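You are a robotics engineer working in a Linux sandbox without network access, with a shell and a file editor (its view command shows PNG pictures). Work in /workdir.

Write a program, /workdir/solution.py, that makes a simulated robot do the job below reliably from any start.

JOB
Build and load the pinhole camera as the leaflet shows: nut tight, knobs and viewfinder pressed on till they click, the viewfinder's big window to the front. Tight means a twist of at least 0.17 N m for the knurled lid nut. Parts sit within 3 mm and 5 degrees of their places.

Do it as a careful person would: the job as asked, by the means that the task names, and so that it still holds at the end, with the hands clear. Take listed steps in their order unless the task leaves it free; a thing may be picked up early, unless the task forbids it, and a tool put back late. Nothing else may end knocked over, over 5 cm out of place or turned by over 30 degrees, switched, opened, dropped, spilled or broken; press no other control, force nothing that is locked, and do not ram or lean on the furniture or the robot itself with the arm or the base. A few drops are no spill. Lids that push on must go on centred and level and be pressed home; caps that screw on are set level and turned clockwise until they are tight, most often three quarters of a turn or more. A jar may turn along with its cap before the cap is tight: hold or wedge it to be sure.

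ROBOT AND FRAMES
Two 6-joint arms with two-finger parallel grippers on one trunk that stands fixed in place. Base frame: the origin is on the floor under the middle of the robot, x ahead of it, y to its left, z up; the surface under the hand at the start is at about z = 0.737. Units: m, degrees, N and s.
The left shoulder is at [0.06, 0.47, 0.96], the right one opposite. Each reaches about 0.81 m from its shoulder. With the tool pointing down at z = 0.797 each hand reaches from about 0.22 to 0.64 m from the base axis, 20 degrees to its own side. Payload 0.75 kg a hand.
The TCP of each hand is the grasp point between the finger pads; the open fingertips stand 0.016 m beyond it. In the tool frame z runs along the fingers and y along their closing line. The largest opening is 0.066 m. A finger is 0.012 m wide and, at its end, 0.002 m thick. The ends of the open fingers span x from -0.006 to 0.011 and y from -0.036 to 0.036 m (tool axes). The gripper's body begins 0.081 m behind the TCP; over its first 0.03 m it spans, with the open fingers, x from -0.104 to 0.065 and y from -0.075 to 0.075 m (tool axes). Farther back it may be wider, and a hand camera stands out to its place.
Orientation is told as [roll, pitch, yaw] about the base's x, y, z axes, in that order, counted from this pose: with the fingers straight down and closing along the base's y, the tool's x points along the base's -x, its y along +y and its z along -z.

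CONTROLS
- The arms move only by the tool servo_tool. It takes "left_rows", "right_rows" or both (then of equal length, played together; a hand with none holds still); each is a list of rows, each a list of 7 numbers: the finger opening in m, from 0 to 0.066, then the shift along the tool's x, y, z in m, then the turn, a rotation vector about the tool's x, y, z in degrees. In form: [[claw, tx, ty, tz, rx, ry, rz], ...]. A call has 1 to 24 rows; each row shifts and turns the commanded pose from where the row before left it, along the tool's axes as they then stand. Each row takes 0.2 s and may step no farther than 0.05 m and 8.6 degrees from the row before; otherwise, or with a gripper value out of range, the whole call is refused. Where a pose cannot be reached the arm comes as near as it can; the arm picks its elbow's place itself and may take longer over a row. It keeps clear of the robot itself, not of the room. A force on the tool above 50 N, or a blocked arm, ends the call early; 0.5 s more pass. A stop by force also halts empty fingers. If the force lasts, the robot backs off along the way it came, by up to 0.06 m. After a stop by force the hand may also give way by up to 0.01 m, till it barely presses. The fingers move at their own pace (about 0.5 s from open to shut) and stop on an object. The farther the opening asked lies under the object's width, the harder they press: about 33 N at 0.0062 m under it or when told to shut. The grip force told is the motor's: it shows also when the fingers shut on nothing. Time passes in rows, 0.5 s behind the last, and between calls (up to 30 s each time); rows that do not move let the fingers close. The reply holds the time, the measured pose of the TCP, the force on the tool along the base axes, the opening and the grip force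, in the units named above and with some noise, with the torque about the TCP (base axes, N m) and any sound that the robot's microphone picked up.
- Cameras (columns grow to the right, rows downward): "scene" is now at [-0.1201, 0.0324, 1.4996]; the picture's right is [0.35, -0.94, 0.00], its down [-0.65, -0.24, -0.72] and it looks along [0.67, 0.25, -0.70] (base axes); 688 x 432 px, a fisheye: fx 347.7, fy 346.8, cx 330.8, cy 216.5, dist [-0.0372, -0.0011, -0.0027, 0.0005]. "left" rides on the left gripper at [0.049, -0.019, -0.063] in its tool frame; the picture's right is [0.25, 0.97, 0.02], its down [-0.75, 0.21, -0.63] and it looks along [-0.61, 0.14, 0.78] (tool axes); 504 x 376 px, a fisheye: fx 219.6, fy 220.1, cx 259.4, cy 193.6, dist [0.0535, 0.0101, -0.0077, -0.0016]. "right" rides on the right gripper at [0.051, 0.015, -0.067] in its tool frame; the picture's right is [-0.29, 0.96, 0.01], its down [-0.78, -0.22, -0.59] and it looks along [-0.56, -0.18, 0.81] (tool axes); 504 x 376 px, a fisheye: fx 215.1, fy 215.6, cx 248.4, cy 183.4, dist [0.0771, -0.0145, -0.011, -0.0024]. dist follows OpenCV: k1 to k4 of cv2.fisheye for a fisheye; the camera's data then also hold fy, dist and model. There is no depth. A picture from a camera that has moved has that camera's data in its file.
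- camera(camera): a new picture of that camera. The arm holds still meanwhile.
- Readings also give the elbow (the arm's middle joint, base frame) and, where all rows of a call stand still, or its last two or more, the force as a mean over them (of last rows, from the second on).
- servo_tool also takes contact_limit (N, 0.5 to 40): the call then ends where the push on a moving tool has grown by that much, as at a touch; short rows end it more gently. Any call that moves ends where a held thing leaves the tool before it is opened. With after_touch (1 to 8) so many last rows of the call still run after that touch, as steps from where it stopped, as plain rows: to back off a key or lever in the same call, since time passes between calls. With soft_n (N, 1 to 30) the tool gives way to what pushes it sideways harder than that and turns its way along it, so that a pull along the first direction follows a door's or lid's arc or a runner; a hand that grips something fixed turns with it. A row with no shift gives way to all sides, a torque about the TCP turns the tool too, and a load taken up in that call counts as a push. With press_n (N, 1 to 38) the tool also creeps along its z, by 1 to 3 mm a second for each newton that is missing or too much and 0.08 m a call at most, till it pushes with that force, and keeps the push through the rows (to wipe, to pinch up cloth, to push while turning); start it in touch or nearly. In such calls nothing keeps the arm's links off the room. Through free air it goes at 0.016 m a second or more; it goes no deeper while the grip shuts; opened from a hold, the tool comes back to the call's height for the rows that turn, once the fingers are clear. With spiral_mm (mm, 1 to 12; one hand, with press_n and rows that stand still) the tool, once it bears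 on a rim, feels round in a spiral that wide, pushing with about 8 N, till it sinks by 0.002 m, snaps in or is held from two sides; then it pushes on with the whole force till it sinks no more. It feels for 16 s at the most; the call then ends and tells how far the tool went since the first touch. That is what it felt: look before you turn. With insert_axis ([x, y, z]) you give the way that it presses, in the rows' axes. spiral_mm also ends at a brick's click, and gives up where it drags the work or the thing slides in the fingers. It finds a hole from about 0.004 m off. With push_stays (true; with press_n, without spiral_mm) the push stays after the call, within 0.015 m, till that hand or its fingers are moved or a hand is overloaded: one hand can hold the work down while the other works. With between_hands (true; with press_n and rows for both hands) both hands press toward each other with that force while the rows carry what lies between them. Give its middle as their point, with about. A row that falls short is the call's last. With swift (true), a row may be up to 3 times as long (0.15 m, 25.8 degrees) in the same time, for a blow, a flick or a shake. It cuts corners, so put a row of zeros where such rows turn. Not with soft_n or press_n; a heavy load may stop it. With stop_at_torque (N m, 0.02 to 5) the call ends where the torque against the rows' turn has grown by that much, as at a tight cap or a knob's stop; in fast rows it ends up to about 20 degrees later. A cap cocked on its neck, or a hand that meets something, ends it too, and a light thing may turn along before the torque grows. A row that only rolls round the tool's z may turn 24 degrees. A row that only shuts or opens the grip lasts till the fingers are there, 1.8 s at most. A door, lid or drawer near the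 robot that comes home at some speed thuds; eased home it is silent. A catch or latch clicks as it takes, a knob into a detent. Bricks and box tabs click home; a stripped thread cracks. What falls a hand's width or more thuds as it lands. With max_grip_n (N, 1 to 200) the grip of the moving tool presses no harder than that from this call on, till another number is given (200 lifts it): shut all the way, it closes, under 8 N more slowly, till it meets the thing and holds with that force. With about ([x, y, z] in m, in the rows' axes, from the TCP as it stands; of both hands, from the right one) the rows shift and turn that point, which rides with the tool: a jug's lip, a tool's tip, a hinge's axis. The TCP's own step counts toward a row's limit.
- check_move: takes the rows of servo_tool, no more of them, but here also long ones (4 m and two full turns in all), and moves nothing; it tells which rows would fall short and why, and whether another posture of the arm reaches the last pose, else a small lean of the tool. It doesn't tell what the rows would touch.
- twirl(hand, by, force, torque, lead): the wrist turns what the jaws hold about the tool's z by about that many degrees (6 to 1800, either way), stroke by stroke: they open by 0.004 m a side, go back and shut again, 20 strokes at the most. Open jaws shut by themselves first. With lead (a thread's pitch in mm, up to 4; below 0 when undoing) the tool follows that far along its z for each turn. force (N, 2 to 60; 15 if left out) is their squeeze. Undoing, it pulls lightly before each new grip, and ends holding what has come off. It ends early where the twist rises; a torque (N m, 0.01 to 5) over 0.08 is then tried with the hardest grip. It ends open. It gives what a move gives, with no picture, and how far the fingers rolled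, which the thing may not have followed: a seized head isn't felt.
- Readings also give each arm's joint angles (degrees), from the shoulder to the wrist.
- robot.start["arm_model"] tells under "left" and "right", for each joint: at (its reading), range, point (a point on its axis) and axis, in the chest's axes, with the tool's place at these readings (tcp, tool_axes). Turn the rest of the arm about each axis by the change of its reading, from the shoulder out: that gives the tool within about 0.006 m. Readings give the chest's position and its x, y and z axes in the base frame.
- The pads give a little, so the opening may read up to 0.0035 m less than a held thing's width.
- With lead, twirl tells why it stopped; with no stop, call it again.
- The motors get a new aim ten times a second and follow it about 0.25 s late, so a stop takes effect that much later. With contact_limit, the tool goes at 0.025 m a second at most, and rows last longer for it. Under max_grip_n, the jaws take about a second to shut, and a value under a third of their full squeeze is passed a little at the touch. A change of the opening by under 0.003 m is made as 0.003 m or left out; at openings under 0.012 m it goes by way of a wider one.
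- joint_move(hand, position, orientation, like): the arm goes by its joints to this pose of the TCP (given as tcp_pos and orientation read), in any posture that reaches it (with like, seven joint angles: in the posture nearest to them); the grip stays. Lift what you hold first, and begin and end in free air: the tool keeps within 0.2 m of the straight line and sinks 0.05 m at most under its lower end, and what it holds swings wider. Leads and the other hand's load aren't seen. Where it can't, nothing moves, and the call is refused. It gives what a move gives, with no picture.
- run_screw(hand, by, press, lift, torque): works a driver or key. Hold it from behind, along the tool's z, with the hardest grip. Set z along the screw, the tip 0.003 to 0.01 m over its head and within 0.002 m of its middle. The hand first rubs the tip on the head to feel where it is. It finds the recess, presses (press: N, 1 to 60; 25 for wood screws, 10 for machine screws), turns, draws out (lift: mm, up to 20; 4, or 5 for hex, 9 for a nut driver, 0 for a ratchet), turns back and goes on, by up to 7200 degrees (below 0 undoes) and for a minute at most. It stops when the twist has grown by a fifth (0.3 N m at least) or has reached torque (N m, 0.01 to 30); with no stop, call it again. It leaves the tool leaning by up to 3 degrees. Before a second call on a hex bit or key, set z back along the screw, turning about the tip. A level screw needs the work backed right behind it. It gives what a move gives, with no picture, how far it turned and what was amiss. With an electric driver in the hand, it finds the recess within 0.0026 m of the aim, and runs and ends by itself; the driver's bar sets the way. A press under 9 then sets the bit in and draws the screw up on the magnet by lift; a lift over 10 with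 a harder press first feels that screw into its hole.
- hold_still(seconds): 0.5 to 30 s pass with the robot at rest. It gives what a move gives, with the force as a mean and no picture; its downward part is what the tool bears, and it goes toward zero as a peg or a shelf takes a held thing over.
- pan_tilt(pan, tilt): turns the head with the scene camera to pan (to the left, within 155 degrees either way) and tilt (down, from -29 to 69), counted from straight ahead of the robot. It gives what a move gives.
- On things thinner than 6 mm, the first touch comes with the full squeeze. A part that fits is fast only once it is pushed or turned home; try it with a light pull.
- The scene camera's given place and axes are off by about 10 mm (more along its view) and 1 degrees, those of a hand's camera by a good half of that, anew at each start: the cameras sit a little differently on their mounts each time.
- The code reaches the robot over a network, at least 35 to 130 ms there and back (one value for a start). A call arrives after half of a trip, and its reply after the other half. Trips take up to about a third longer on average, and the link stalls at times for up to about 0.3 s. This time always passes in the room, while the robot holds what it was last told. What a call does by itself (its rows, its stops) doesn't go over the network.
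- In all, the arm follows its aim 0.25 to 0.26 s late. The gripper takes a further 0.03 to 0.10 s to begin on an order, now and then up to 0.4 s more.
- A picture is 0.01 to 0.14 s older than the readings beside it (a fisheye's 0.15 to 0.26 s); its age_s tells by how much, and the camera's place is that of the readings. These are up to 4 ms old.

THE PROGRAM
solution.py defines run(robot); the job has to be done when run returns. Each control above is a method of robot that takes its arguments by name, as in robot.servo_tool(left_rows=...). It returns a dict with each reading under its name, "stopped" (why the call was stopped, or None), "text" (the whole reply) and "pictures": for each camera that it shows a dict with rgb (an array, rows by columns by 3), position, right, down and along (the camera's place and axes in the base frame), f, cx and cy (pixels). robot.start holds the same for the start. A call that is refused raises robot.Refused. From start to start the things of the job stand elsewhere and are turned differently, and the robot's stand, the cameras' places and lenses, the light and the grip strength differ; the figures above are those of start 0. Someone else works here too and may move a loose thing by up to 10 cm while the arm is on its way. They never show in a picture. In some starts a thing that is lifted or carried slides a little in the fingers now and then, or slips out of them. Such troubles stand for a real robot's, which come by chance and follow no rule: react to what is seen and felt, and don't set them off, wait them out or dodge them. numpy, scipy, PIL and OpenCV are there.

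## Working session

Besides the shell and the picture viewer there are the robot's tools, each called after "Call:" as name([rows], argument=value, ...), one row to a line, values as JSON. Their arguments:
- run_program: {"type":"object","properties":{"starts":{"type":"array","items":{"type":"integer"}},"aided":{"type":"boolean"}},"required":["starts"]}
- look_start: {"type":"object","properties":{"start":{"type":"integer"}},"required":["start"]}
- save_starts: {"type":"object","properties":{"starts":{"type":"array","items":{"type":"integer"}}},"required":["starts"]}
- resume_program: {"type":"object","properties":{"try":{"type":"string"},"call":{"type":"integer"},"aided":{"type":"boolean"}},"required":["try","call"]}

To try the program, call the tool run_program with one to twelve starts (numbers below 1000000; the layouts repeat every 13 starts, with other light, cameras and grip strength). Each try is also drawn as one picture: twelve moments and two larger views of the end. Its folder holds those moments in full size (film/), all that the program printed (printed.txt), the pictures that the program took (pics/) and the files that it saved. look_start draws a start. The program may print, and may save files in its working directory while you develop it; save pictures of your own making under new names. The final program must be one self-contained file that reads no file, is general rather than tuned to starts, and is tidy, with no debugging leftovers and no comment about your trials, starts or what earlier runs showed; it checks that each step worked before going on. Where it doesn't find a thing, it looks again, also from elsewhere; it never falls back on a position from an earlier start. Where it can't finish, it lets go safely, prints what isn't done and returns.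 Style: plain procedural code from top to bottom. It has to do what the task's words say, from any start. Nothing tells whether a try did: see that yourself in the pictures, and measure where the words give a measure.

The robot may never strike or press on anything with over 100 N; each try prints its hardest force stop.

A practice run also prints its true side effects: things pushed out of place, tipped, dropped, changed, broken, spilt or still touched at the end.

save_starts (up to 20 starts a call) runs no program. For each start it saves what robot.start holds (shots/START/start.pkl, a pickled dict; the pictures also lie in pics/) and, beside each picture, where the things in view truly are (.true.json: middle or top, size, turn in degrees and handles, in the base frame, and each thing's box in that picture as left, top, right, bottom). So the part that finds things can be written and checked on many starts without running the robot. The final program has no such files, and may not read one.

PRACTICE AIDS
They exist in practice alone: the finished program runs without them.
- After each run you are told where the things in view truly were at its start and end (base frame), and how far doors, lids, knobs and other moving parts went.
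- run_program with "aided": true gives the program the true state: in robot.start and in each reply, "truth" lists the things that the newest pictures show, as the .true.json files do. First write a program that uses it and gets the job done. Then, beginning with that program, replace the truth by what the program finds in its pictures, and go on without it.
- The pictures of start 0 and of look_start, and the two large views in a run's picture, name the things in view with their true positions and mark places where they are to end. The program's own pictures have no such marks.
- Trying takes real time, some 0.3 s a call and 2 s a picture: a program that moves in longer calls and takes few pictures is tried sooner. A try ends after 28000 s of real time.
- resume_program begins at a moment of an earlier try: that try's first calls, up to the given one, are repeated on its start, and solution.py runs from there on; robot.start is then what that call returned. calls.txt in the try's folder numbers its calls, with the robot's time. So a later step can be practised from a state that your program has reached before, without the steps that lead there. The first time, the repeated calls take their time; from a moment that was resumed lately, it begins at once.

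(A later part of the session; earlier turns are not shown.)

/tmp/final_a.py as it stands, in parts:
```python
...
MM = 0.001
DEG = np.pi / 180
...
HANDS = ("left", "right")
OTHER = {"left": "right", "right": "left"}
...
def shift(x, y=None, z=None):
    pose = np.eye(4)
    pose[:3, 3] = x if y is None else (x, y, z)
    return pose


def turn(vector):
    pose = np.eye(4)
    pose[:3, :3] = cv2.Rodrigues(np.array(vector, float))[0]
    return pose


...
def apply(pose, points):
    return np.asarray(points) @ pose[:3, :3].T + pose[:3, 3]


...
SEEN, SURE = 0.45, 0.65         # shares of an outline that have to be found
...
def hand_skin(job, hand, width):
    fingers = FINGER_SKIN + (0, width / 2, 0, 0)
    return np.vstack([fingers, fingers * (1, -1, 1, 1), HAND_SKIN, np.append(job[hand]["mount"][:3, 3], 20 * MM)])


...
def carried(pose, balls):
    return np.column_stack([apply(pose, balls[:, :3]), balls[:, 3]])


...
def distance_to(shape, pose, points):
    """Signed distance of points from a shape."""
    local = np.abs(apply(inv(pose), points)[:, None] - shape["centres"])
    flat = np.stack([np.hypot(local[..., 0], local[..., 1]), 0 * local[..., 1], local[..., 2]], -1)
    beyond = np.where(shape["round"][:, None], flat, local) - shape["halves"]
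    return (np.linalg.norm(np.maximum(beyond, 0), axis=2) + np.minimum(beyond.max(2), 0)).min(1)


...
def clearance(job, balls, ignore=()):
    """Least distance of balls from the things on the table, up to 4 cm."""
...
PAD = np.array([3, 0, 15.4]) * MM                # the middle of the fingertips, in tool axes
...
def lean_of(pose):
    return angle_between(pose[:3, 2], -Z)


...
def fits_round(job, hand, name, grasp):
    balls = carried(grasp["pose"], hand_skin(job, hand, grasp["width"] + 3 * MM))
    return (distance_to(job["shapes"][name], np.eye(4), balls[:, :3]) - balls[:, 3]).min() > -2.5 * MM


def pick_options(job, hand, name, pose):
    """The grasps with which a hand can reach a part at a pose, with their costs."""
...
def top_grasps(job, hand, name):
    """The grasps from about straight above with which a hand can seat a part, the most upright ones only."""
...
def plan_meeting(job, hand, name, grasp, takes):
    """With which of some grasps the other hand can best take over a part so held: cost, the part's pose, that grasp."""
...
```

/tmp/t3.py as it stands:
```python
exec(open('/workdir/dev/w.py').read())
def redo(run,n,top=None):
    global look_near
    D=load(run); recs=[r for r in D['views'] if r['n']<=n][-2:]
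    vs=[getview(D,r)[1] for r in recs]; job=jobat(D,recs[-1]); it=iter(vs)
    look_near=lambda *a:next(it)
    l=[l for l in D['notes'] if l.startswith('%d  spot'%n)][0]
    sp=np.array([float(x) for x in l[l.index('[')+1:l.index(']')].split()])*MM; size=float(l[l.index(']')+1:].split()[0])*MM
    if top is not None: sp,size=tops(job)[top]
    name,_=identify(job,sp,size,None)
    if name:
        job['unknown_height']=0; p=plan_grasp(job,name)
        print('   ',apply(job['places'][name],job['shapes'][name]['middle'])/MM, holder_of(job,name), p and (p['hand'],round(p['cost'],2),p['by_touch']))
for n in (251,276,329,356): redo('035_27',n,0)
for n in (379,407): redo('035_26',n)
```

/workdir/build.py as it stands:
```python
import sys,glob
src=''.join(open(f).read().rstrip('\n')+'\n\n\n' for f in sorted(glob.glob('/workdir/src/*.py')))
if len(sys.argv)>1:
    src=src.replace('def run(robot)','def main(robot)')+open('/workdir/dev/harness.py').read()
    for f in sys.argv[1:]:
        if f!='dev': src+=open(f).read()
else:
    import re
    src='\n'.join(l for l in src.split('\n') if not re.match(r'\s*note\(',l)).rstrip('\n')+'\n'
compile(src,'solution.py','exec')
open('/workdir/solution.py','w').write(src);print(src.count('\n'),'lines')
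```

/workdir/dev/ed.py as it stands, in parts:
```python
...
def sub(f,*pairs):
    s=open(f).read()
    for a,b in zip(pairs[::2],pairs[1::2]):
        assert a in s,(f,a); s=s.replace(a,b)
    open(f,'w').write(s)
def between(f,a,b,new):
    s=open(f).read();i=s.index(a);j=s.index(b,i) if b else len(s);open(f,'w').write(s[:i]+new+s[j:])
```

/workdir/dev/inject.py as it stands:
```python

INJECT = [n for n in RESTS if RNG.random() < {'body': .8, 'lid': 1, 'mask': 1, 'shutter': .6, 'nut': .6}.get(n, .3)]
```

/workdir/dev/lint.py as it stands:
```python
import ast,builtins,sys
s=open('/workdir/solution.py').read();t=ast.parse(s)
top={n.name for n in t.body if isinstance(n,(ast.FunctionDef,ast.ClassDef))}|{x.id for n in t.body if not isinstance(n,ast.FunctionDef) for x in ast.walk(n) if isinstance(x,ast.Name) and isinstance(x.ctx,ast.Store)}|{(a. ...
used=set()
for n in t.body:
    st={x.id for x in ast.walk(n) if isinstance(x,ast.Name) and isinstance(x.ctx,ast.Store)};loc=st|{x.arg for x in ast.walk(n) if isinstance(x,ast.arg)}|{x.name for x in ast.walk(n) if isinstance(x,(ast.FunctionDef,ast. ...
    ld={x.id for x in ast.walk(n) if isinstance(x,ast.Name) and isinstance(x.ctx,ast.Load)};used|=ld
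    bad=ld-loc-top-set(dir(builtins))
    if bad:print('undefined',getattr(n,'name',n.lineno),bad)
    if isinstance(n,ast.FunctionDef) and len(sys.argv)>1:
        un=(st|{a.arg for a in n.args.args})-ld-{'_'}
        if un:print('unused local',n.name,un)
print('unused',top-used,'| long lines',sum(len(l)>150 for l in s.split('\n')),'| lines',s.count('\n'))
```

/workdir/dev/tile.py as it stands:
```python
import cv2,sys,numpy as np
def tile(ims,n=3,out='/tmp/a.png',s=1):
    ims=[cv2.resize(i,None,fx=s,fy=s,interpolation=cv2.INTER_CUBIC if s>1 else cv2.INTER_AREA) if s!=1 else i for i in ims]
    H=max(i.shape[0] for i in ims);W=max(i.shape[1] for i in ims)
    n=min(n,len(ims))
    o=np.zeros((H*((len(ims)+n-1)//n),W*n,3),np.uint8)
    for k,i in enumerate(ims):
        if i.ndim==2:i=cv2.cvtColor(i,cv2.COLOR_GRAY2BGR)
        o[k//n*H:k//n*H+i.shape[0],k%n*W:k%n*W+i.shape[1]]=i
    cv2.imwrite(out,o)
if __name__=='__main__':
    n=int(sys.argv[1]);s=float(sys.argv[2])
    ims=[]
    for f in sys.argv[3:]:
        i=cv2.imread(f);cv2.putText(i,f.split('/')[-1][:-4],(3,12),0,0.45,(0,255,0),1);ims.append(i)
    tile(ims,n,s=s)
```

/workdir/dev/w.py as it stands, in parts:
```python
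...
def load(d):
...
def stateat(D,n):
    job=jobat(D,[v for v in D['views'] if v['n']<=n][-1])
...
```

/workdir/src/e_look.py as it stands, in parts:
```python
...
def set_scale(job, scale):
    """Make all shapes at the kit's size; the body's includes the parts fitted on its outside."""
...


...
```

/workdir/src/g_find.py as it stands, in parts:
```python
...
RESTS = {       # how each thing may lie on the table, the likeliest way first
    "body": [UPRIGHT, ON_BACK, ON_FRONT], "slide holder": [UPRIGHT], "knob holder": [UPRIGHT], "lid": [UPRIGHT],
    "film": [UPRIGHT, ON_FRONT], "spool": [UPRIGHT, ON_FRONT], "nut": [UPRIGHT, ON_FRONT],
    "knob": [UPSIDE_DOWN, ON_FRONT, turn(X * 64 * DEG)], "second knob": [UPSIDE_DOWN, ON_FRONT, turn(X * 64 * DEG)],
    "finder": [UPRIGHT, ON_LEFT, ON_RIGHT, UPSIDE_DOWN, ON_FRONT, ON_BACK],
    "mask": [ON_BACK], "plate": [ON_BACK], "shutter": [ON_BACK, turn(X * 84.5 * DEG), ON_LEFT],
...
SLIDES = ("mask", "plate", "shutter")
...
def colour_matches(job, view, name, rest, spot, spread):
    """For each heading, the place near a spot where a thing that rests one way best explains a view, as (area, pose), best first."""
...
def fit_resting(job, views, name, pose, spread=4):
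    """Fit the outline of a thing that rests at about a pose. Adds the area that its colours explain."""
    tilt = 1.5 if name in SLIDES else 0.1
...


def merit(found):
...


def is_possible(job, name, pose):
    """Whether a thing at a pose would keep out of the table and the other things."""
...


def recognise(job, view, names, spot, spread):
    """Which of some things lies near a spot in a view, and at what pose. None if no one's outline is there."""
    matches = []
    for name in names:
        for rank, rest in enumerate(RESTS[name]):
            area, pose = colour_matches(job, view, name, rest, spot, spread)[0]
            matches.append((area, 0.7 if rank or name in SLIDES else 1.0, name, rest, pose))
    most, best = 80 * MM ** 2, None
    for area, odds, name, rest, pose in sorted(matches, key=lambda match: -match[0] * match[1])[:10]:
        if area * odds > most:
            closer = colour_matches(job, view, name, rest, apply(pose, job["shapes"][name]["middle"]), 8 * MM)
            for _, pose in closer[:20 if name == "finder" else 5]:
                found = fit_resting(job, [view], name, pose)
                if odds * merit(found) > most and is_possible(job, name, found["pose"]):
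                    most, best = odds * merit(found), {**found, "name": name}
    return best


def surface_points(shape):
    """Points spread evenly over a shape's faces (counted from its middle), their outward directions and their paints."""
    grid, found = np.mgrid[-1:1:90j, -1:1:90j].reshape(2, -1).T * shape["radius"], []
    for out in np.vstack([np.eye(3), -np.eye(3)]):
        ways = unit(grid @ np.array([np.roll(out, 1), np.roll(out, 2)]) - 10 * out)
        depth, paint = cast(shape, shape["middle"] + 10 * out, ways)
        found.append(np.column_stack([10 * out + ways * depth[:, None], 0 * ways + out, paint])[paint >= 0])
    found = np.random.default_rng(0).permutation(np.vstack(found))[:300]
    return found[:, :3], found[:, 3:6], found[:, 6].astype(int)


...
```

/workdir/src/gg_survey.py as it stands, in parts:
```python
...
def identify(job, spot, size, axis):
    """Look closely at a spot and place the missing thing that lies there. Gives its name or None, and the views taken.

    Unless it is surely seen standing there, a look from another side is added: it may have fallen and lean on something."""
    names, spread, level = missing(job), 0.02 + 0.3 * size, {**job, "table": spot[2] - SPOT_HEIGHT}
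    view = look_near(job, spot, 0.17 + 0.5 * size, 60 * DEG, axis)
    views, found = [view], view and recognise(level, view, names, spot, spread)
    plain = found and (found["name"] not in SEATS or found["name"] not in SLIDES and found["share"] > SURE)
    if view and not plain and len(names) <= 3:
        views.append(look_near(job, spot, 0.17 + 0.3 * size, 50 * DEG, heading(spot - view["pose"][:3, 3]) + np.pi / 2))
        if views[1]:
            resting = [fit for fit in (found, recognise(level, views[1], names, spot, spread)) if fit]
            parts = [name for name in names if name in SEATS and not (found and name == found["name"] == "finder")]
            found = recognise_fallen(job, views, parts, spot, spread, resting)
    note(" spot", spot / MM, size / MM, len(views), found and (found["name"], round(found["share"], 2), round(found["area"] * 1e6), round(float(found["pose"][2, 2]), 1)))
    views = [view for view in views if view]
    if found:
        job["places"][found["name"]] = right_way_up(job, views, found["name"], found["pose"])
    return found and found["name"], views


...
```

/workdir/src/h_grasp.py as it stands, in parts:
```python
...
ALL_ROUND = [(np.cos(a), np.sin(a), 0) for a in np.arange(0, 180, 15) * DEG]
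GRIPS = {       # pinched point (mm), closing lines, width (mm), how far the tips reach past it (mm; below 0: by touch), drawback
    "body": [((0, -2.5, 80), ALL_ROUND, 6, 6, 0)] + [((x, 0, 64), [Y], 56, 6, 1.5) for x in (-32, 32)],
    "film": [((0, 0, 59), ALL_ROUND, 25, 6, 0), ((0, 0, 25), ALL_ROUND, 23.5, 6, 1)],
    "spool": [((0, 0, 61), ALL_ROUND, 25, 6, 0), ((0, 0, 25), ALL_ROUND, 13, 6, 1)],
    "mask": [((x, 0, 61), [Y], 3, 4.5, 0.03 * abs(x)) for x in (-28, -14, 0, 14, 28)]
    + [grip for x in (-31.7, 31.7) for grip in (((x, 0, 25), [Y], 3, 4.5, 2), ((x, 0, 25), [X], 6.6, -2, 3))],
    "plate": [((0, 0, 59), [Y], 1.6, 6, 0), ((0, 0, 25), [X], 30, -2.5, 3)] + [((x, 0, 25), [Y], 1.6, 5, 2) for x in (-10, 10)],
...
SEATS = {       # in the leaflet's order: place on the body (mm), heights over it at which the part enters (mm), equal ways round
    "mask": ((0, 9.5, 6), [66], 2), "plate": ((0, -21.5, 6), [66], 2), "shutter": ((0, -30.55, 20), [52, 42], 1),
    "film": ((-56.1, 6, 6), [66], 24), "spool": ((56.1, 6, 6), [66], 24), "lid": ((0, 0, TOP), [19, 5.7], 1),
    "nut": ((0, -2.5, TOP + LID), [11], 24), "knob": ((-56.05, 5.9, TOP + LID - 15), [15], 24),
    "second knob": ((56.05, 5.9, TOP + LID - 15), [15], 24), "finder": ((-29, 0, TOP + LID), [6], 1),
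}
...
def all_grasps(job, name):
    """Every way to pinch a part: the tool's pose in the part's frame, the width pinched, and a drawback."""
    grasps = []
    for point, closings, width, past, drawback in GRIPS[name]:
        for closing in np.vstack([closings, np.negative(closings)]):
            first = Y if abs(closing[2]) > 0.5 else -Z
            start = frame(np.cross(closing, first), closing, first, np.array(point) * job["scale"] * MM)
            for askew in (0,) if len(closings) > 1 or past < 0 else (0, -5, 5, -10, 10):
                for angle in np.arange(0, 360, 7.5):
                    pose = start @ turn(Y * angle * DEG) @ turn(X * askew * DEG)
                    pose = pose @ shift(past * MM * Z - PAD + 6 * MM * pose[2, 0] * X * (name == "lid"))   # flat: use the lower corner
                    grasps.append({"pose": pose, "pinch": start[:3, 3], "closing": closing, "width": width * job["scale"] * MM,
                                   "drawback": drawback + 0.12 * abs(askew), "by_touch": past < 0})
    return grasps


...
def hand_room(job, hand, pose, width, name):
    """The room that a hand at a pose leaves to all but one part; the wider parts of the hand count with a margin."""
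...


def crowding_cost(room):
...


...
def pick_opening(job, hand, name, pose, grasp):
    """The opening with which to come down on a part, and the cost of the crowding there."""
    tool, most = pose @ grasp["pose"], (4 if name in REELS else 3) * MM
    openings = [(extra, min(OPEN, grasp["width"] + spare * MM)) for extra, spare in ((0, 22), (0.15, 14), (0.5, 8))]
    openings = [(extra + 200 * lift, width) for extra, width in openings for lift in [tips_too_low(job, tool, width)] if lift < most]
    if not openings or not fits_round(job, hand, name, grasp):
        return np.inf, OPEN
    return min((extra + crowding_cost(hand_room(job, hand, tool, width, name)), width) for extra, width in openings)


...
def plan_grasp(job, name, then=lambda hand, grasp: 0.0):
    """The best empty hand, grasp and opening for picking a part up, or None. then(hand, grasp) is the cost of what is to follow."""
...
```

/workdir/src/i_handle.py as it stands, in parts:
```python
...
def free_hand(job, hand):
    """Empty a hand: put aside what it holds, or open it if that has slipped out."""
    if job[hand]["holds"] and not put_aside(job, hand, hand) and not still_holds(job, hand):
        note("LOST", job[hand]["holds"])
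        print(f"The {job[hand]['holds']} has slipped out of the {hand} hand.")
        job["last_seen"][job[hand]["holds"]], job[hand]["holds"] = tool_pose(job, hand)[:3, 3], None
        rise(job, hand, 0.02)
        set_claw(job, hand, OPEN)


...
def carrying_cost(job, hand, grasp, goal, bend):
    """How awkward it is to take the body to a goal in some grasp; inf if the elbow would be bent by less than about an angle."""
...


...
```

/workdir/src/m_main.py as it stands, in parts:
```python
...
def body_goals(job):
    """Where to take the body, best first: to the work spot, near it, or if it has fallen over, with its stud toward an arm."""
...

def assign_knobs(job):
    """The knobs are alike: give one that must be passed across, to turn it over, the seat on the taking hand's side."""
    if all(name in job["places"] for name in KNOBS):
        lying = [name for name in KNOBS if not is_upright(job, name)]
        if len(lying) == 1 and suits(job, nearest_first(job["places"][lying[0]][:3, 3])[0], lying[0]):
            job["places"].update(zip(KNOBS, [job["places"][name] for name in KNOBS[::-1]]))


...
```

```bash
cd /workdir && python3 - <<'EOF'
exec(open('/workdir/dev/ed.py').read())
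between('src/g_find.py','def recognise(job','def surface_points','''def recognise(job, views, names, spot, spread):
    """Which of some things rests near a spot in one view or two, and at what pose. None if no one's outline is there."""
    matches, unusual = [], 0.7 if len(views) == 1 else 0.88
    for name in names:
        for rank, rest in enumerate(RESTS[name]):
            area, pose = colour_matches(job, views[0], name, rest, spot, spread)[0]
            matches.append((area, unusual if rank or name in SLIDES else 1.0, name, rest, pose))
    most, best = 80 * MM ** 2, None
    for area, odds, name, rest, pose in sorted(matches, key=lambda match: -match[0] * match[1])[:10]:
        if area * odds > most:
            closer = colour_matches(job, views[0], name, rest, apply(pose, job["shapes"][name]["middle"]), 8 * MM)
            for _, pose in closer[:20 if name == "finder" else 5]:
                found = fit_resting(job, views, name, pose)
                if odds * merit(found) > most and is_possible(job, name, found["pose"]):
                    most, best = odds * merit(found), {**found, "name": name}
    return best


''')
sub('src/gg_survey.py','recognise(level, view, names','recognise(level, [view], names','recognise(level, views[1], names','recognise(level, views[::-1], names',
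'''    plain = found and (found["name"] not in SEATS or found["name"] not in SLIDES and found["share"] > SURE)
''','''    doubtful = [name for name in SEATS if name in SLIDES or job["forgotten"].count(name) > 1]
    plain = found and found["name"] not in (doubtful if found["share"] > SURE else SEATS)
''')
sub('src/h_grasp.py','len(closings) > 1 or past < 0 else','len(closings) > 1 or past < 0 and width > 10 else',
'''"body": [((0, -2.5, 80), ALL_ROUND, 6, 6, 0)] + [((x, 0, 64), [Y], 56, 6, 1.5) for x in (-32, 32)],''',
'''"body": [((0, -2.5, 80), ALL_ROUND, 6, 6, 0), ((0, -2.5, 85), ALL_ROUND, 6, 6, 1)] + [((x, 0, 64), [Y], 56, 6, 1.5) for x in (-32, 32)],''',
'''for x in (-28, -14, 0, 14, 28)]
''','''for x in (-28, -14, 0, 14, 28)] + [((0, 0, z), [Z], 3.5, -2, 3.8) for z in (1.75, 62.25)]
''',
'''    return min((extra + crowding_cost(hand_room(job, hand, tool, width, name)), width) for extra, width in openings)
''','''    cost, width = min((extra + crowding_cost(hand_room(job, hand, tool, width, name)), width) for extra, width in openings)
    if name == "body" and pose[2, 2] < 0.9:             # the fingers have to pass its rim on their way down
        balls = carried(shift(0.02 * Z) @ tool, hand_skin(job, hand, width))
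        cost += min(3, 3 * crowding_cost((distance_to(job["shapes"][name], pose, balls[:, :3]) - balls[:, 3]).min()))
    return cost, width
''')
sub('src/m_main.py','''    assign_knobs(job)
    for _ in range(16):''','''    assign_knobs(job)
    for _ in range(24):''')
sub('src/i_handle.py','''f"The {job[hand]['holds']} has slipped out of the {hand} hand."''','''f"The {hand} hand has lost the {job[hand]['holds']}."''')
EOF
cat > /tmp/t8.py <<'EOF'
exec(open('/tmp/t3.py').read().split('for n in (251')[0])
job=pickle.load(open('/tmp/job_mask.pkl','rb')); set_scale(job,job['scale'])
takes={h:top_grasps(job,OTHER[h],'mask') for h in HANDS}
p=plan_grasp(job,'mask',lambda hand,grasp:0 if plan_meeting(job,hand,'mask',grasp,takes[hand])[0]<np.inf else np.inf); print('mask',p and (p['cost'],p['pinch']/MM,p['drawback']))
job=stateat(load('037_36'),183); job['unknown_height']=0; g=body_goals(job)[0]
p=plan_grasp(job,'body',lambda h,gr:carrying_cost(job,h,gr,shift(.33,0,job['table'])@turn(Z*-120*DEG),58*DEG)); print('body',p and (p['cost'],p['pinch']/MM,p['pose'][:3,2]))
for n in (996,1029,1061): redo('037_34',n)
for run in ('034_97','035_23','034_91'):
    for l in [l for l in load(run)['notes'] if ' spot ' in l and " 2 ('finder'" in l][:2]: redo(run,int(l.split()[0]))
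EOF
python3 /tmp/t8.py | grep -v "^    \["; python3 build.py && python3 dev/lint.py
```

```text
mask None
body (np.float64(2.1103453785705764), array([ 0.  , -2.53, 85.87]), array([-0.25, -0.93, -0.26]))
 spot [627.   230.   738.24] 42.5 2 ('finder', 0.68, 481, 0.0)
 spot [627.   230.   738.24] 43.3 2 ('finder', 0.7, 494, -0.0)
 spot [627.   230.   738.24] 43.6 2 ('finder', 0.67, 488, -0.0)
 spot [579.  227.  750.5] 40.2 2 ('finder', 0.66, 496, 1.0)
 spot [645.   140.   758.81] 39.3 1 ('finder', 0.67, 172, 1.0)
 spot [564.  194.  745.8] 41.2 2 ('finder', 0.74, 546, 1.0)
 spot [549.   173.   745.03] 45.9 2 ('finder', 0.72, 526, 1.0)
2704 lines
unused {'run'} | long lines 0 | lines 2704
```

```bash
cd /workdir && cat > /tmp/t9.py <<'EOF'
exec(open('/workdir/dev/w.py').read())
job=pickle.load(open('/tmp/job_mask.pkl','rb')); set_scale(job,job['scale'])
P=job['places']['mask']; rows=[]
for c,g in pick_options(job,'left','mask',P):
    b=hand_skin(job,'left',g['width']+8*MM); b[:,3]+=np.clip(0.08*(PAD[2]-b[:,2]),0,5*MM); b=carried(P@g['pose'],b)
    r={k[:7]:round((distance_to(job['shapes'][k],job['places'][k],b[:,:3])-b[:,3]).min()/MM,1).item() for k in ('slide holder','plate','shutter')}
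    rows.append((min(r.values()),round(c,1).item(),round(lean_of(P@g['pose'])/DEG),(g['pinch']/MM).round().tolist(),g['drawback'],r,bool(fits_round(job,'left','mask',g))))
for r in sorted(rows,key=lambda r:-r[0])[:8:2]: print(r)
print(plan_grasp(job,'mask') is not None, clearance(job,carried(P@g['pose'],hand_skin(job,'left',.01)),('mask','plate','shutter','slide holder')))
EOF
python3 /tmp/t9.py
```

```text
(-1.0, 4.7, 17, [-31.0, 0.0, 24.0], 4.2, {'slide h': -0.4, 'plate': -1.0, 'shutter': 1.9}, True)
(-1.5, 4.7, 18, [31.0, 0.0, 24.0], 4.2, {'slide h': -0.0, 'plate': -1.5, 'shutter': 1.5}, True)
(-1.8, 5.8, 11, [0.0, 0.0, 2.0], 5.0, {'slide h': 0.5, 'plate': -1.8, 'shutter': 35.3}, True)
(-1.9, 5.9, 18, [0.0, 0.0, 2.0], 5.0, {'slide h': -1.9, 'plate': -0.4, 'shutter': 35.8}, True)
False 0.04
```

```bash
cd /workdir && python3 - <<'EOF'
exec(open('/workdir/dev/ed.py').read())
sub('src/h_grasp.py','''    cost, width = min((extra + crowding_cost(hand_room(job, hand, tool, width, name)), width) for extra, width in openings)
''','''    eased = np.clip(job["forgotten"].count(name) - 1, 0, 3) * MM          # a part that keeps eluding the hands gets a smaller margin
    cost, width = min((extra + crowding_cost(hand_room(job, hand, tool, width, name) + eased), width) for extra, width in openings)
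''')
EOF
sed -i "s/^takes=/job['forgotten']=['mask']*3; takes=/; /^job=stateat/,\$d" /tmp/t8.py; python3 /tmp/t8.py; python3 build.py && python3 dev/lint.py; python3 build.py dev/inject.py
```

```text
mask (np.float64(4.945157109247706), array([-30.64,   0.  ,  24.16]), 3.6)
2705 lines
unused {'run'} | long lines 0 | lines 2705
2864 lines
```

Call:
run_program(starts=[13,15,18,21,49,67], aided=true)

```text
start 13: the program ran to its end; ended at 2805 s after 1265 calls; force stops 0; side effects: none; picture: runs/038_start13/film.png
truly, at the start (base frame, m): pinhole camera body middle [0.385, 0.053, 0.786], turned 62.0 degrees; film roll middle [0.633, 0.232, 0.77], turned 52.0 degrees; empty spool middle [0.454, 0.02, 0.77], turned 8.0 degrees; frame mask middle [0.57, 0.325, 0.775], turned 119.0 degrees; pinhole plate middle [0.53, 0.303, 0.775], turned -61.0 degrees; shutter slide middle [0.485, 0.278, 0.778], turned -63.0 degrees; camera lid middle [0.697, -0.274, 0.745], turned -51.0 degrees; knurled lid nut middle [0.667, -0.104, 0.743], turned 87.0 degrees; winding knob middle [0.639, -0.122, 0.752], turned -46.0 degrees; winding knob middle [0.52, -0.339, 0.752], turned -71.0 degrees; viewfinder middle [0.562, 0.194, 0.748], turned -72.0 degrees
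truly, at the end (base frame, m): pinhole camera body middle [0.323, 0.005, 0.786], turned -74.0 degrees; shutter slide middle [0.293, -0.004, 0.795], turned -74.0 degrees; camera lid middle [0.327, 0.007, 0.821], turned -74.0 degrees; knurled lid nut middle [0.324, 0.006, 0.832], turned -156.0 degrees; winding knob middle [0.316, 0.066, 0.822], turned 124.0 degrees; winding knob middle [0.35, -0.049, 0.822], turned -48.0 degrees; viewfinder middle [0.318, 0.036, 0.834], turned -74.0 degrees
Searching for the parts.
The left hand has lost the mask.
Searching for the mask.
The left hand has lost the shutter.
Searching for the shutter.
The left hand has lost the film.
Searching for the film.
The left hand has lost the spool.
Searching for the spool.
The right hand has lost the lid.
Searching for the lid.
The right hand has lost the nut.
Searching for the nut.
The right hand has lost the second knob.
Searching for the second knob.
The left hand has lost the finder.
Searching for the finder.
The camera is built and loaded.

start 15: the program ran to its end; ended at 2549 s after 1184 calls; force stops 0; side effects: none; picture: runs/038_start15/film.png
truly, at the start (base frame, m): pinhole camera body middle [0.434, -0.195, 0.797], turned -56.0 degrees; film roll middle [0.557, 0.422, 0.782], turned -116.0 degrees; empty spool middle [0.488, 0.138, 0.782], turned 10.0 degrees; frame mask middle [0.472, 0.257, 0.787], turned 89.0 degrees; pinhole plate middle [0.424, 0.257, 0.787], turned -91.0 degrees; shutter slide middle [0.376, 0.258, 0.789], turned -91.0 degrees; camera lid middle [0.661, -0.184, 0.756], turned -74.0 degrees; knurled lid nut middle [0.581, -0.075, 0.755], turned -113.0 degrees; winding knob middle [0.397, -0.041, 0.764], turned 171.0 degrees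; winding knob middle [0.563, -0.215, 0.768], turned -94.0 degrees; viewfinder middle [0.554, 0.18, 0.76], turned 40.0 degrees; knob holder middle [0.557, -0.192, 0.758], turned -75.0 degrees; slide holder middle [0.426, 0.257, 0.757], turned -91.0 degrees
truly, at the end (base frame, m): pinhole camera body middle [0.33, 0.001, 0.797], turned -74.0 degrees; shutter slide middle [0.301, -0.007, 0.806], turned -74.0 degrees; camera lid middle [0.334, 0.003, 0.833], turned -74.0 degrees; knurled lid nut middle [0.332, 0.001, 0.843], turned -96.0 degrees; winding knob middle [0.323, 0.062, 0.834], turned -67.0 degrees; winding knob middle [0.357, -0.052, 0.834], turned -59.0 degrees; viewfinder middle [0.325, 0.032, 0.845], turned -73.0 degrees
Searching for the parts.
The right hand has lost the body.
Searching for the body.
The left hand has lost the mask.
Searching for the mask.
The left hand has lost the shutter.
Searching for the shutter.
The left hand has lost the film.
Searching for the film.
Searching for the spool.
The left hand has lost the spool.
Searching for the spool.
Searching for the lid.
The right hand has lost the lid.
Searching for the lid.
The right hand has lost the nut.
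Searching for the nut.
The right hand has lost the knob.
Searching for the knob.
The camera is built and loaded.

start 18: the program ran to its end; ended at 1820 s after 823 calls; force stops 0; side effects: none; picture: runs/038_start18/film.png
truly, at the start (base frame, m): pinhole camera body middle [0.56, 0.027, 0.785], turned -1.0 degrees; film roll middle [0.657, 0.125, 0.771], turned 71.0 degrees; empty spool middle [0.416, 0.112, 0.771], turned -15.0 degrees; frame mask middle [0.572, 0.314, 0.776], turned -120.0 degrees; pinhole plate middle [0.536, 0.335, 0.776], turned -120.0 degrees; shutter slide middle [0.5, 0.356, 0.778], turned 60.0 degrees; camera lid middle [0.6, -0.241, 0.748], turned -105.0 degrees; knurled lid nut middle [0.548, -0.058, 0.747], turned 126.0 degrees; winding knob middle [0.468, -0.189, 0.758], turned 21.0 degrees; winding knob middle [0.485, -0.228, 0.758], turned -78.0 degrees; viewfinder middle [0.542, 0.122, 0.751], turned 15.0 degrees; knob holder middle [0.476, -0.209, 0.75], turned -67.0 degrees; slide holder middle [0.535, 0.336, 0.749], turned -120.0 degrees
truly, at the end (base frame, m): pinhole camera body middle [0.324, 0.0, 0.785], turned -81.0 degrees; shutter slide middle [0.296, -0.004, 0.793], turned -81.0 degrees; camera lid middle [0.327, 0.001, 0.817], turned -81.0 degrees; knurled lid nut middle [0.326, 0.0, 0.826], turned -99.0 degrees; winding knob middle [0.325, 0.056, 0.818], turned -24.0 degrees; winding knob middle [0.341, -0.051, 0.818], turned -58.0 degrees; viewfinder middle [0.323, 0.029, 0.829], turned -82.0 degrees
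Searching for the parts.
The left hand has lost the mask.
Searching for the mask.
The right hand has lost the lid.
Searching for the lid.
The right hand has lost the nut.
Searching for the nut.
The camera is built and loaded.

start 21: the program ran to its end; ended at 2951 s after 1353 calls; force stops 0; side effects: none; picture: runs/038_start21/film.png
truly, at the start (base frame, m): pinhole camera body middle [0.595, 0.1, 0.776], turned -89.0 degrees; film roll middle [0.563, 0.273, 0.762], turned 139.0 degrees; empty spool middle [0.529, 0.353, 0.762], turned -170.0 degrees; frame mask middle [0.474, 0.384, 0.767], turned 82.0 degrees; pinhole plate middle [0.429, 0.39, 0.767], turned -98.0 degrees; shutter slide middle [0.385, 0.396, 0.769], turned -98.0 degrees; camera lid middle [0.556, -0.261, 0.738], turned -21.0 degrees; knurled lid nut middle [0.455, 0.027, 0.737], turned -101.0 degrees; winding knob middle [0.593, -0.116, 0.745], turned 1.0 degrees; winding knob middle [0.401, -0.204, 0.749], turned -11.0 degrees; viewfinder middle [0.657, 0.236, 0.741], turned 150.0 degrees; knob holder middle [0.41, -0.184, 0.74], turned -114.0 degrees; slide holder middle [0.431, 0.39, 0.739], turned -98.0 degrees
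truly, at the end (base frame, m): pinhole camera body middle [0.328, -0.008, 0.776], turned -77.0 degrees; shutter slide middle [0.3, -0.014, 0.785], turned -77.0 degrees; camera lid middle [0.332, -0.008, 0.81], turned -78.0 degrees; knurled lid nut middle [0.329, -0.008, 0.82], turned -126.0 degrees; winding knob middle [0.326, 0.048, 0.811], turned 54.0 degrees; winding knob middle [0.349, -0.061, 0.811], turned 12.0 degrees; viewfinder middle [0.326, 0.02, 0.821], turned -78.0 degrees; slide holder middle [0.43, 0.39, 0.739], turned -98.0 degrees
Searching for the parts.
The left hand has lost the body.
Searching for the body.
The left hand has lost the mask.
Searching for the mask.
The left hand has lost the plate.
Searching for the plate.
Searching for the plate.
Searching for the plate.
The left hand has lost the shutter.
Searching for the shutter.
The left hand has lost the film.
Searching for the film.
The left hand has lost the spool.
Searching for the spool.
The right hand has lost the lid.
Searching for the lid.
The camera is built and loaded.

start 49: the program ran to its end; ended at 333 s after 126 calls; force stops 0; side effects: none; picture: runs/038_start49/film.png
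truly, at the start (base frame, m): pinhole camera body middle [0.541, 0.093, 0.796], turned 27.0 degrees; film roll middle [0.434, -0.296, 0.781], turned -48.0 degrees; empty spool middle [0.408, 0.137, 0.781], turned 92.0 degrees; frame mask middle [0.514, 0.291, 0.786], turned 64.0 degrees; pinhole plate middle [0.473, 0.312, 0.786], turned -116.0 degrees; shutter slide middle [0.432, 0.332, 0.788], turned -116.0 degrees; camera lid middle [0.656, -0.265, 0.757], turned 52.0 degrees; knurled lid nut middle [0.461, -0.06, 0.756], turned 67.0 degrees; winding knob middle [0.474, -0.158, 0.768], turned 180.0 degrees; winding knob middle [0.454, -0.198, 0.768], turned -121.0 degrees; knob holder middle [0.464, -0.178, 0.759], turned -117.0 degrees; slide holder middle [0.474, 0.311, 0.758], turned -116.0 degrees
truly, at the end (base frame, m): pinhole camera body middle [0.503, 0.22, 0.793], turned 7.0 degrees; film roll middle [0.434, -0.296, 0.781], turned -48.0 degrees; empty spool middle [0.408, 0.137, 0.781], turned 92.0 degrees; frame mask middle [0.509, 0.291, 0.793], turned 65.0 degrees; pinhole plate middle [0.472, 0.312, 0.786], turned -117.0 degrees; shutter slide middle [0.431, 0.333, 0.788], turned -117.0 degrees; camera lid middle [0.656, -0.265, 0.757], turned 52.0 degrees; knurled lid nut middle [0.461, -0.06, 0.756], turned 67.0 degrees; winding knob middle [0.474, -0.158, 0.768], turned 180.0 degrees; winding knob middle [0.454, -0.198, 0.768], turned -121.0 degrees; viewfinder middle [0.644, 0.144, 0.76], turned 119.0 degrees; slide holder middle [0.473, 0.312, 0.758], turned -117.0 degrees; camera leaflet middle [0.847, 0.049, 0.884], turned -88.0 degrees; knob holder middle [0.464, -0.178, 0.759], turned -117.0 degrees
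Searching for the parts.
The left hand has lost the body.
Searching for the body.

start 67: the program ran to its end; ended at 4502 s after 1725 calls; force stops 0; side effects: pin knob0 on the floor; picture: runs/038_start67/film.png
truly, at the start (base frame, m): pinhole camera body middle [0.434, -0.195, 0.797], turned -56.0 degrees; film roll middle [0.557, 0.422, 0.782], turned -116.0 degrees; empty spool middle [0.488, 0.138, 0.782], turned 10.0 degrees; frame mask middle [0.472, 0.257, 0.787], turned 89.0 degrees; pinhole plate middle [0.424, 0.257, 0.787], turned -91.0 degrees; shutter slide middle [0.376, 0.258, 0.789], turned -91.0 degrees; camera lid middle [0.661, -0.184, 0.756], turned -74.0 degrees; knurled lid nut middle [0.581, -0.075, 0.755], turned -113.0 degrees; winding knob middle [0.404, -0.042, 0.764], turned 165.0 degrees; winding knob middle [0.563, -0.215, 0.768], turned -94.0 degrees; viewfinder middle [0.554, 0.18, 0.76], turned 40.0 degrees; knob holder middle [0.557, -0.192, 0.758], turned -75.0 degrees; slide holder middle [0.426, 0.257, 0.757], turned -91.0 degrees
truly, at the end (base frame, m): pinhole camera body middle [0.33, 0.005, 0.797], turned -73.0 degrees; film roll middle [0.324, 0.064, 0.788], turned -178.0 degrees; shutter slide middle [0.367, 0.295, 0.765], turned 168.0 degrees; camera lid middle [0.334, 0.007, 0.833], turned -73.0 degrees; knurled lid nut middle [0.332, 0.005, 0.843], turned 136.0 degrees; winding knob middle [0.357, -0.048, 0.834], turned -61.0 degrees; viewfinder middle [0.325, 0.036, 0.845], turned -73.0 degrees
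Searching for the parts.
The right hand has lost the body.
Searching for the body.
The left hand has lost the mask.
Searching for the mask.
The left hand has lost the shutter.
Searching for the shutter.
Searching for the shutter.
Searching for the shutter.
Searching for the shutter.
Searching for the shutter.
The right hand has lost the lid.
Searching for the lid, the shutter.
The right hand has lost the nut.
Searching for the nut, the shutter.
Searching for the knob, the shutter.
The right hand has lost the knob.
Searching for the knob, the shutter.
Searching for the knob, the shutter.
Searching for the knob, the shutter.
Searching for the knob, the shutter.
The camera is built and loaded.
```

```bash
cd /workdir && python3 build.py && python3 dev/lint.py; wc -l solution.py; head -40 solution.py; grep -n "note(\|open(\|truth\|inject" solution.py | head
```

```text
2705 lines
unused {'run'} | long lines 0 | lines 2705
2705 solution.py
import cv2
import numpy as np
from scipy import ndimage
from scipy.optimize import least_squares, linear_sum_assignment
from scipy.spatial.distance import cdist
from scipy.spatial.transform import Rotation

MM = 0.001
DEG = np.pi / 180
X, Y, Z = np.eye(3)
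HANDS = ("left", "right")
OTHER = {"left": "right", "right": "left"}


# ---------------------------------------------------------------- poses (4 x 4 matrices)

def unit(v):
    v = np.asarray(v, float)
    return v / np.maximum(np.linalg.norm(v, axis=-1, keepdims=True), 1e-12)


def length(v):
    return float(np.linalg.norm(v))


def shift(x, y=None, z=None):
    pose = np.eye(4)
    pose[:3, 3] = x if y is None else (x, y, z)
    return pose


def turn(vector):
    pose = np.eye(4)
    pose[:3, :3] = cv2.Rodrigues(np.array(vector, float))[0]
    return pose


def frame(x_axis, y_axis, z_axis, origin):
    pose = np.eye(4)
    pose[:3] = np.column_stack([x_axis, y_axis, z_axis, origin])
```

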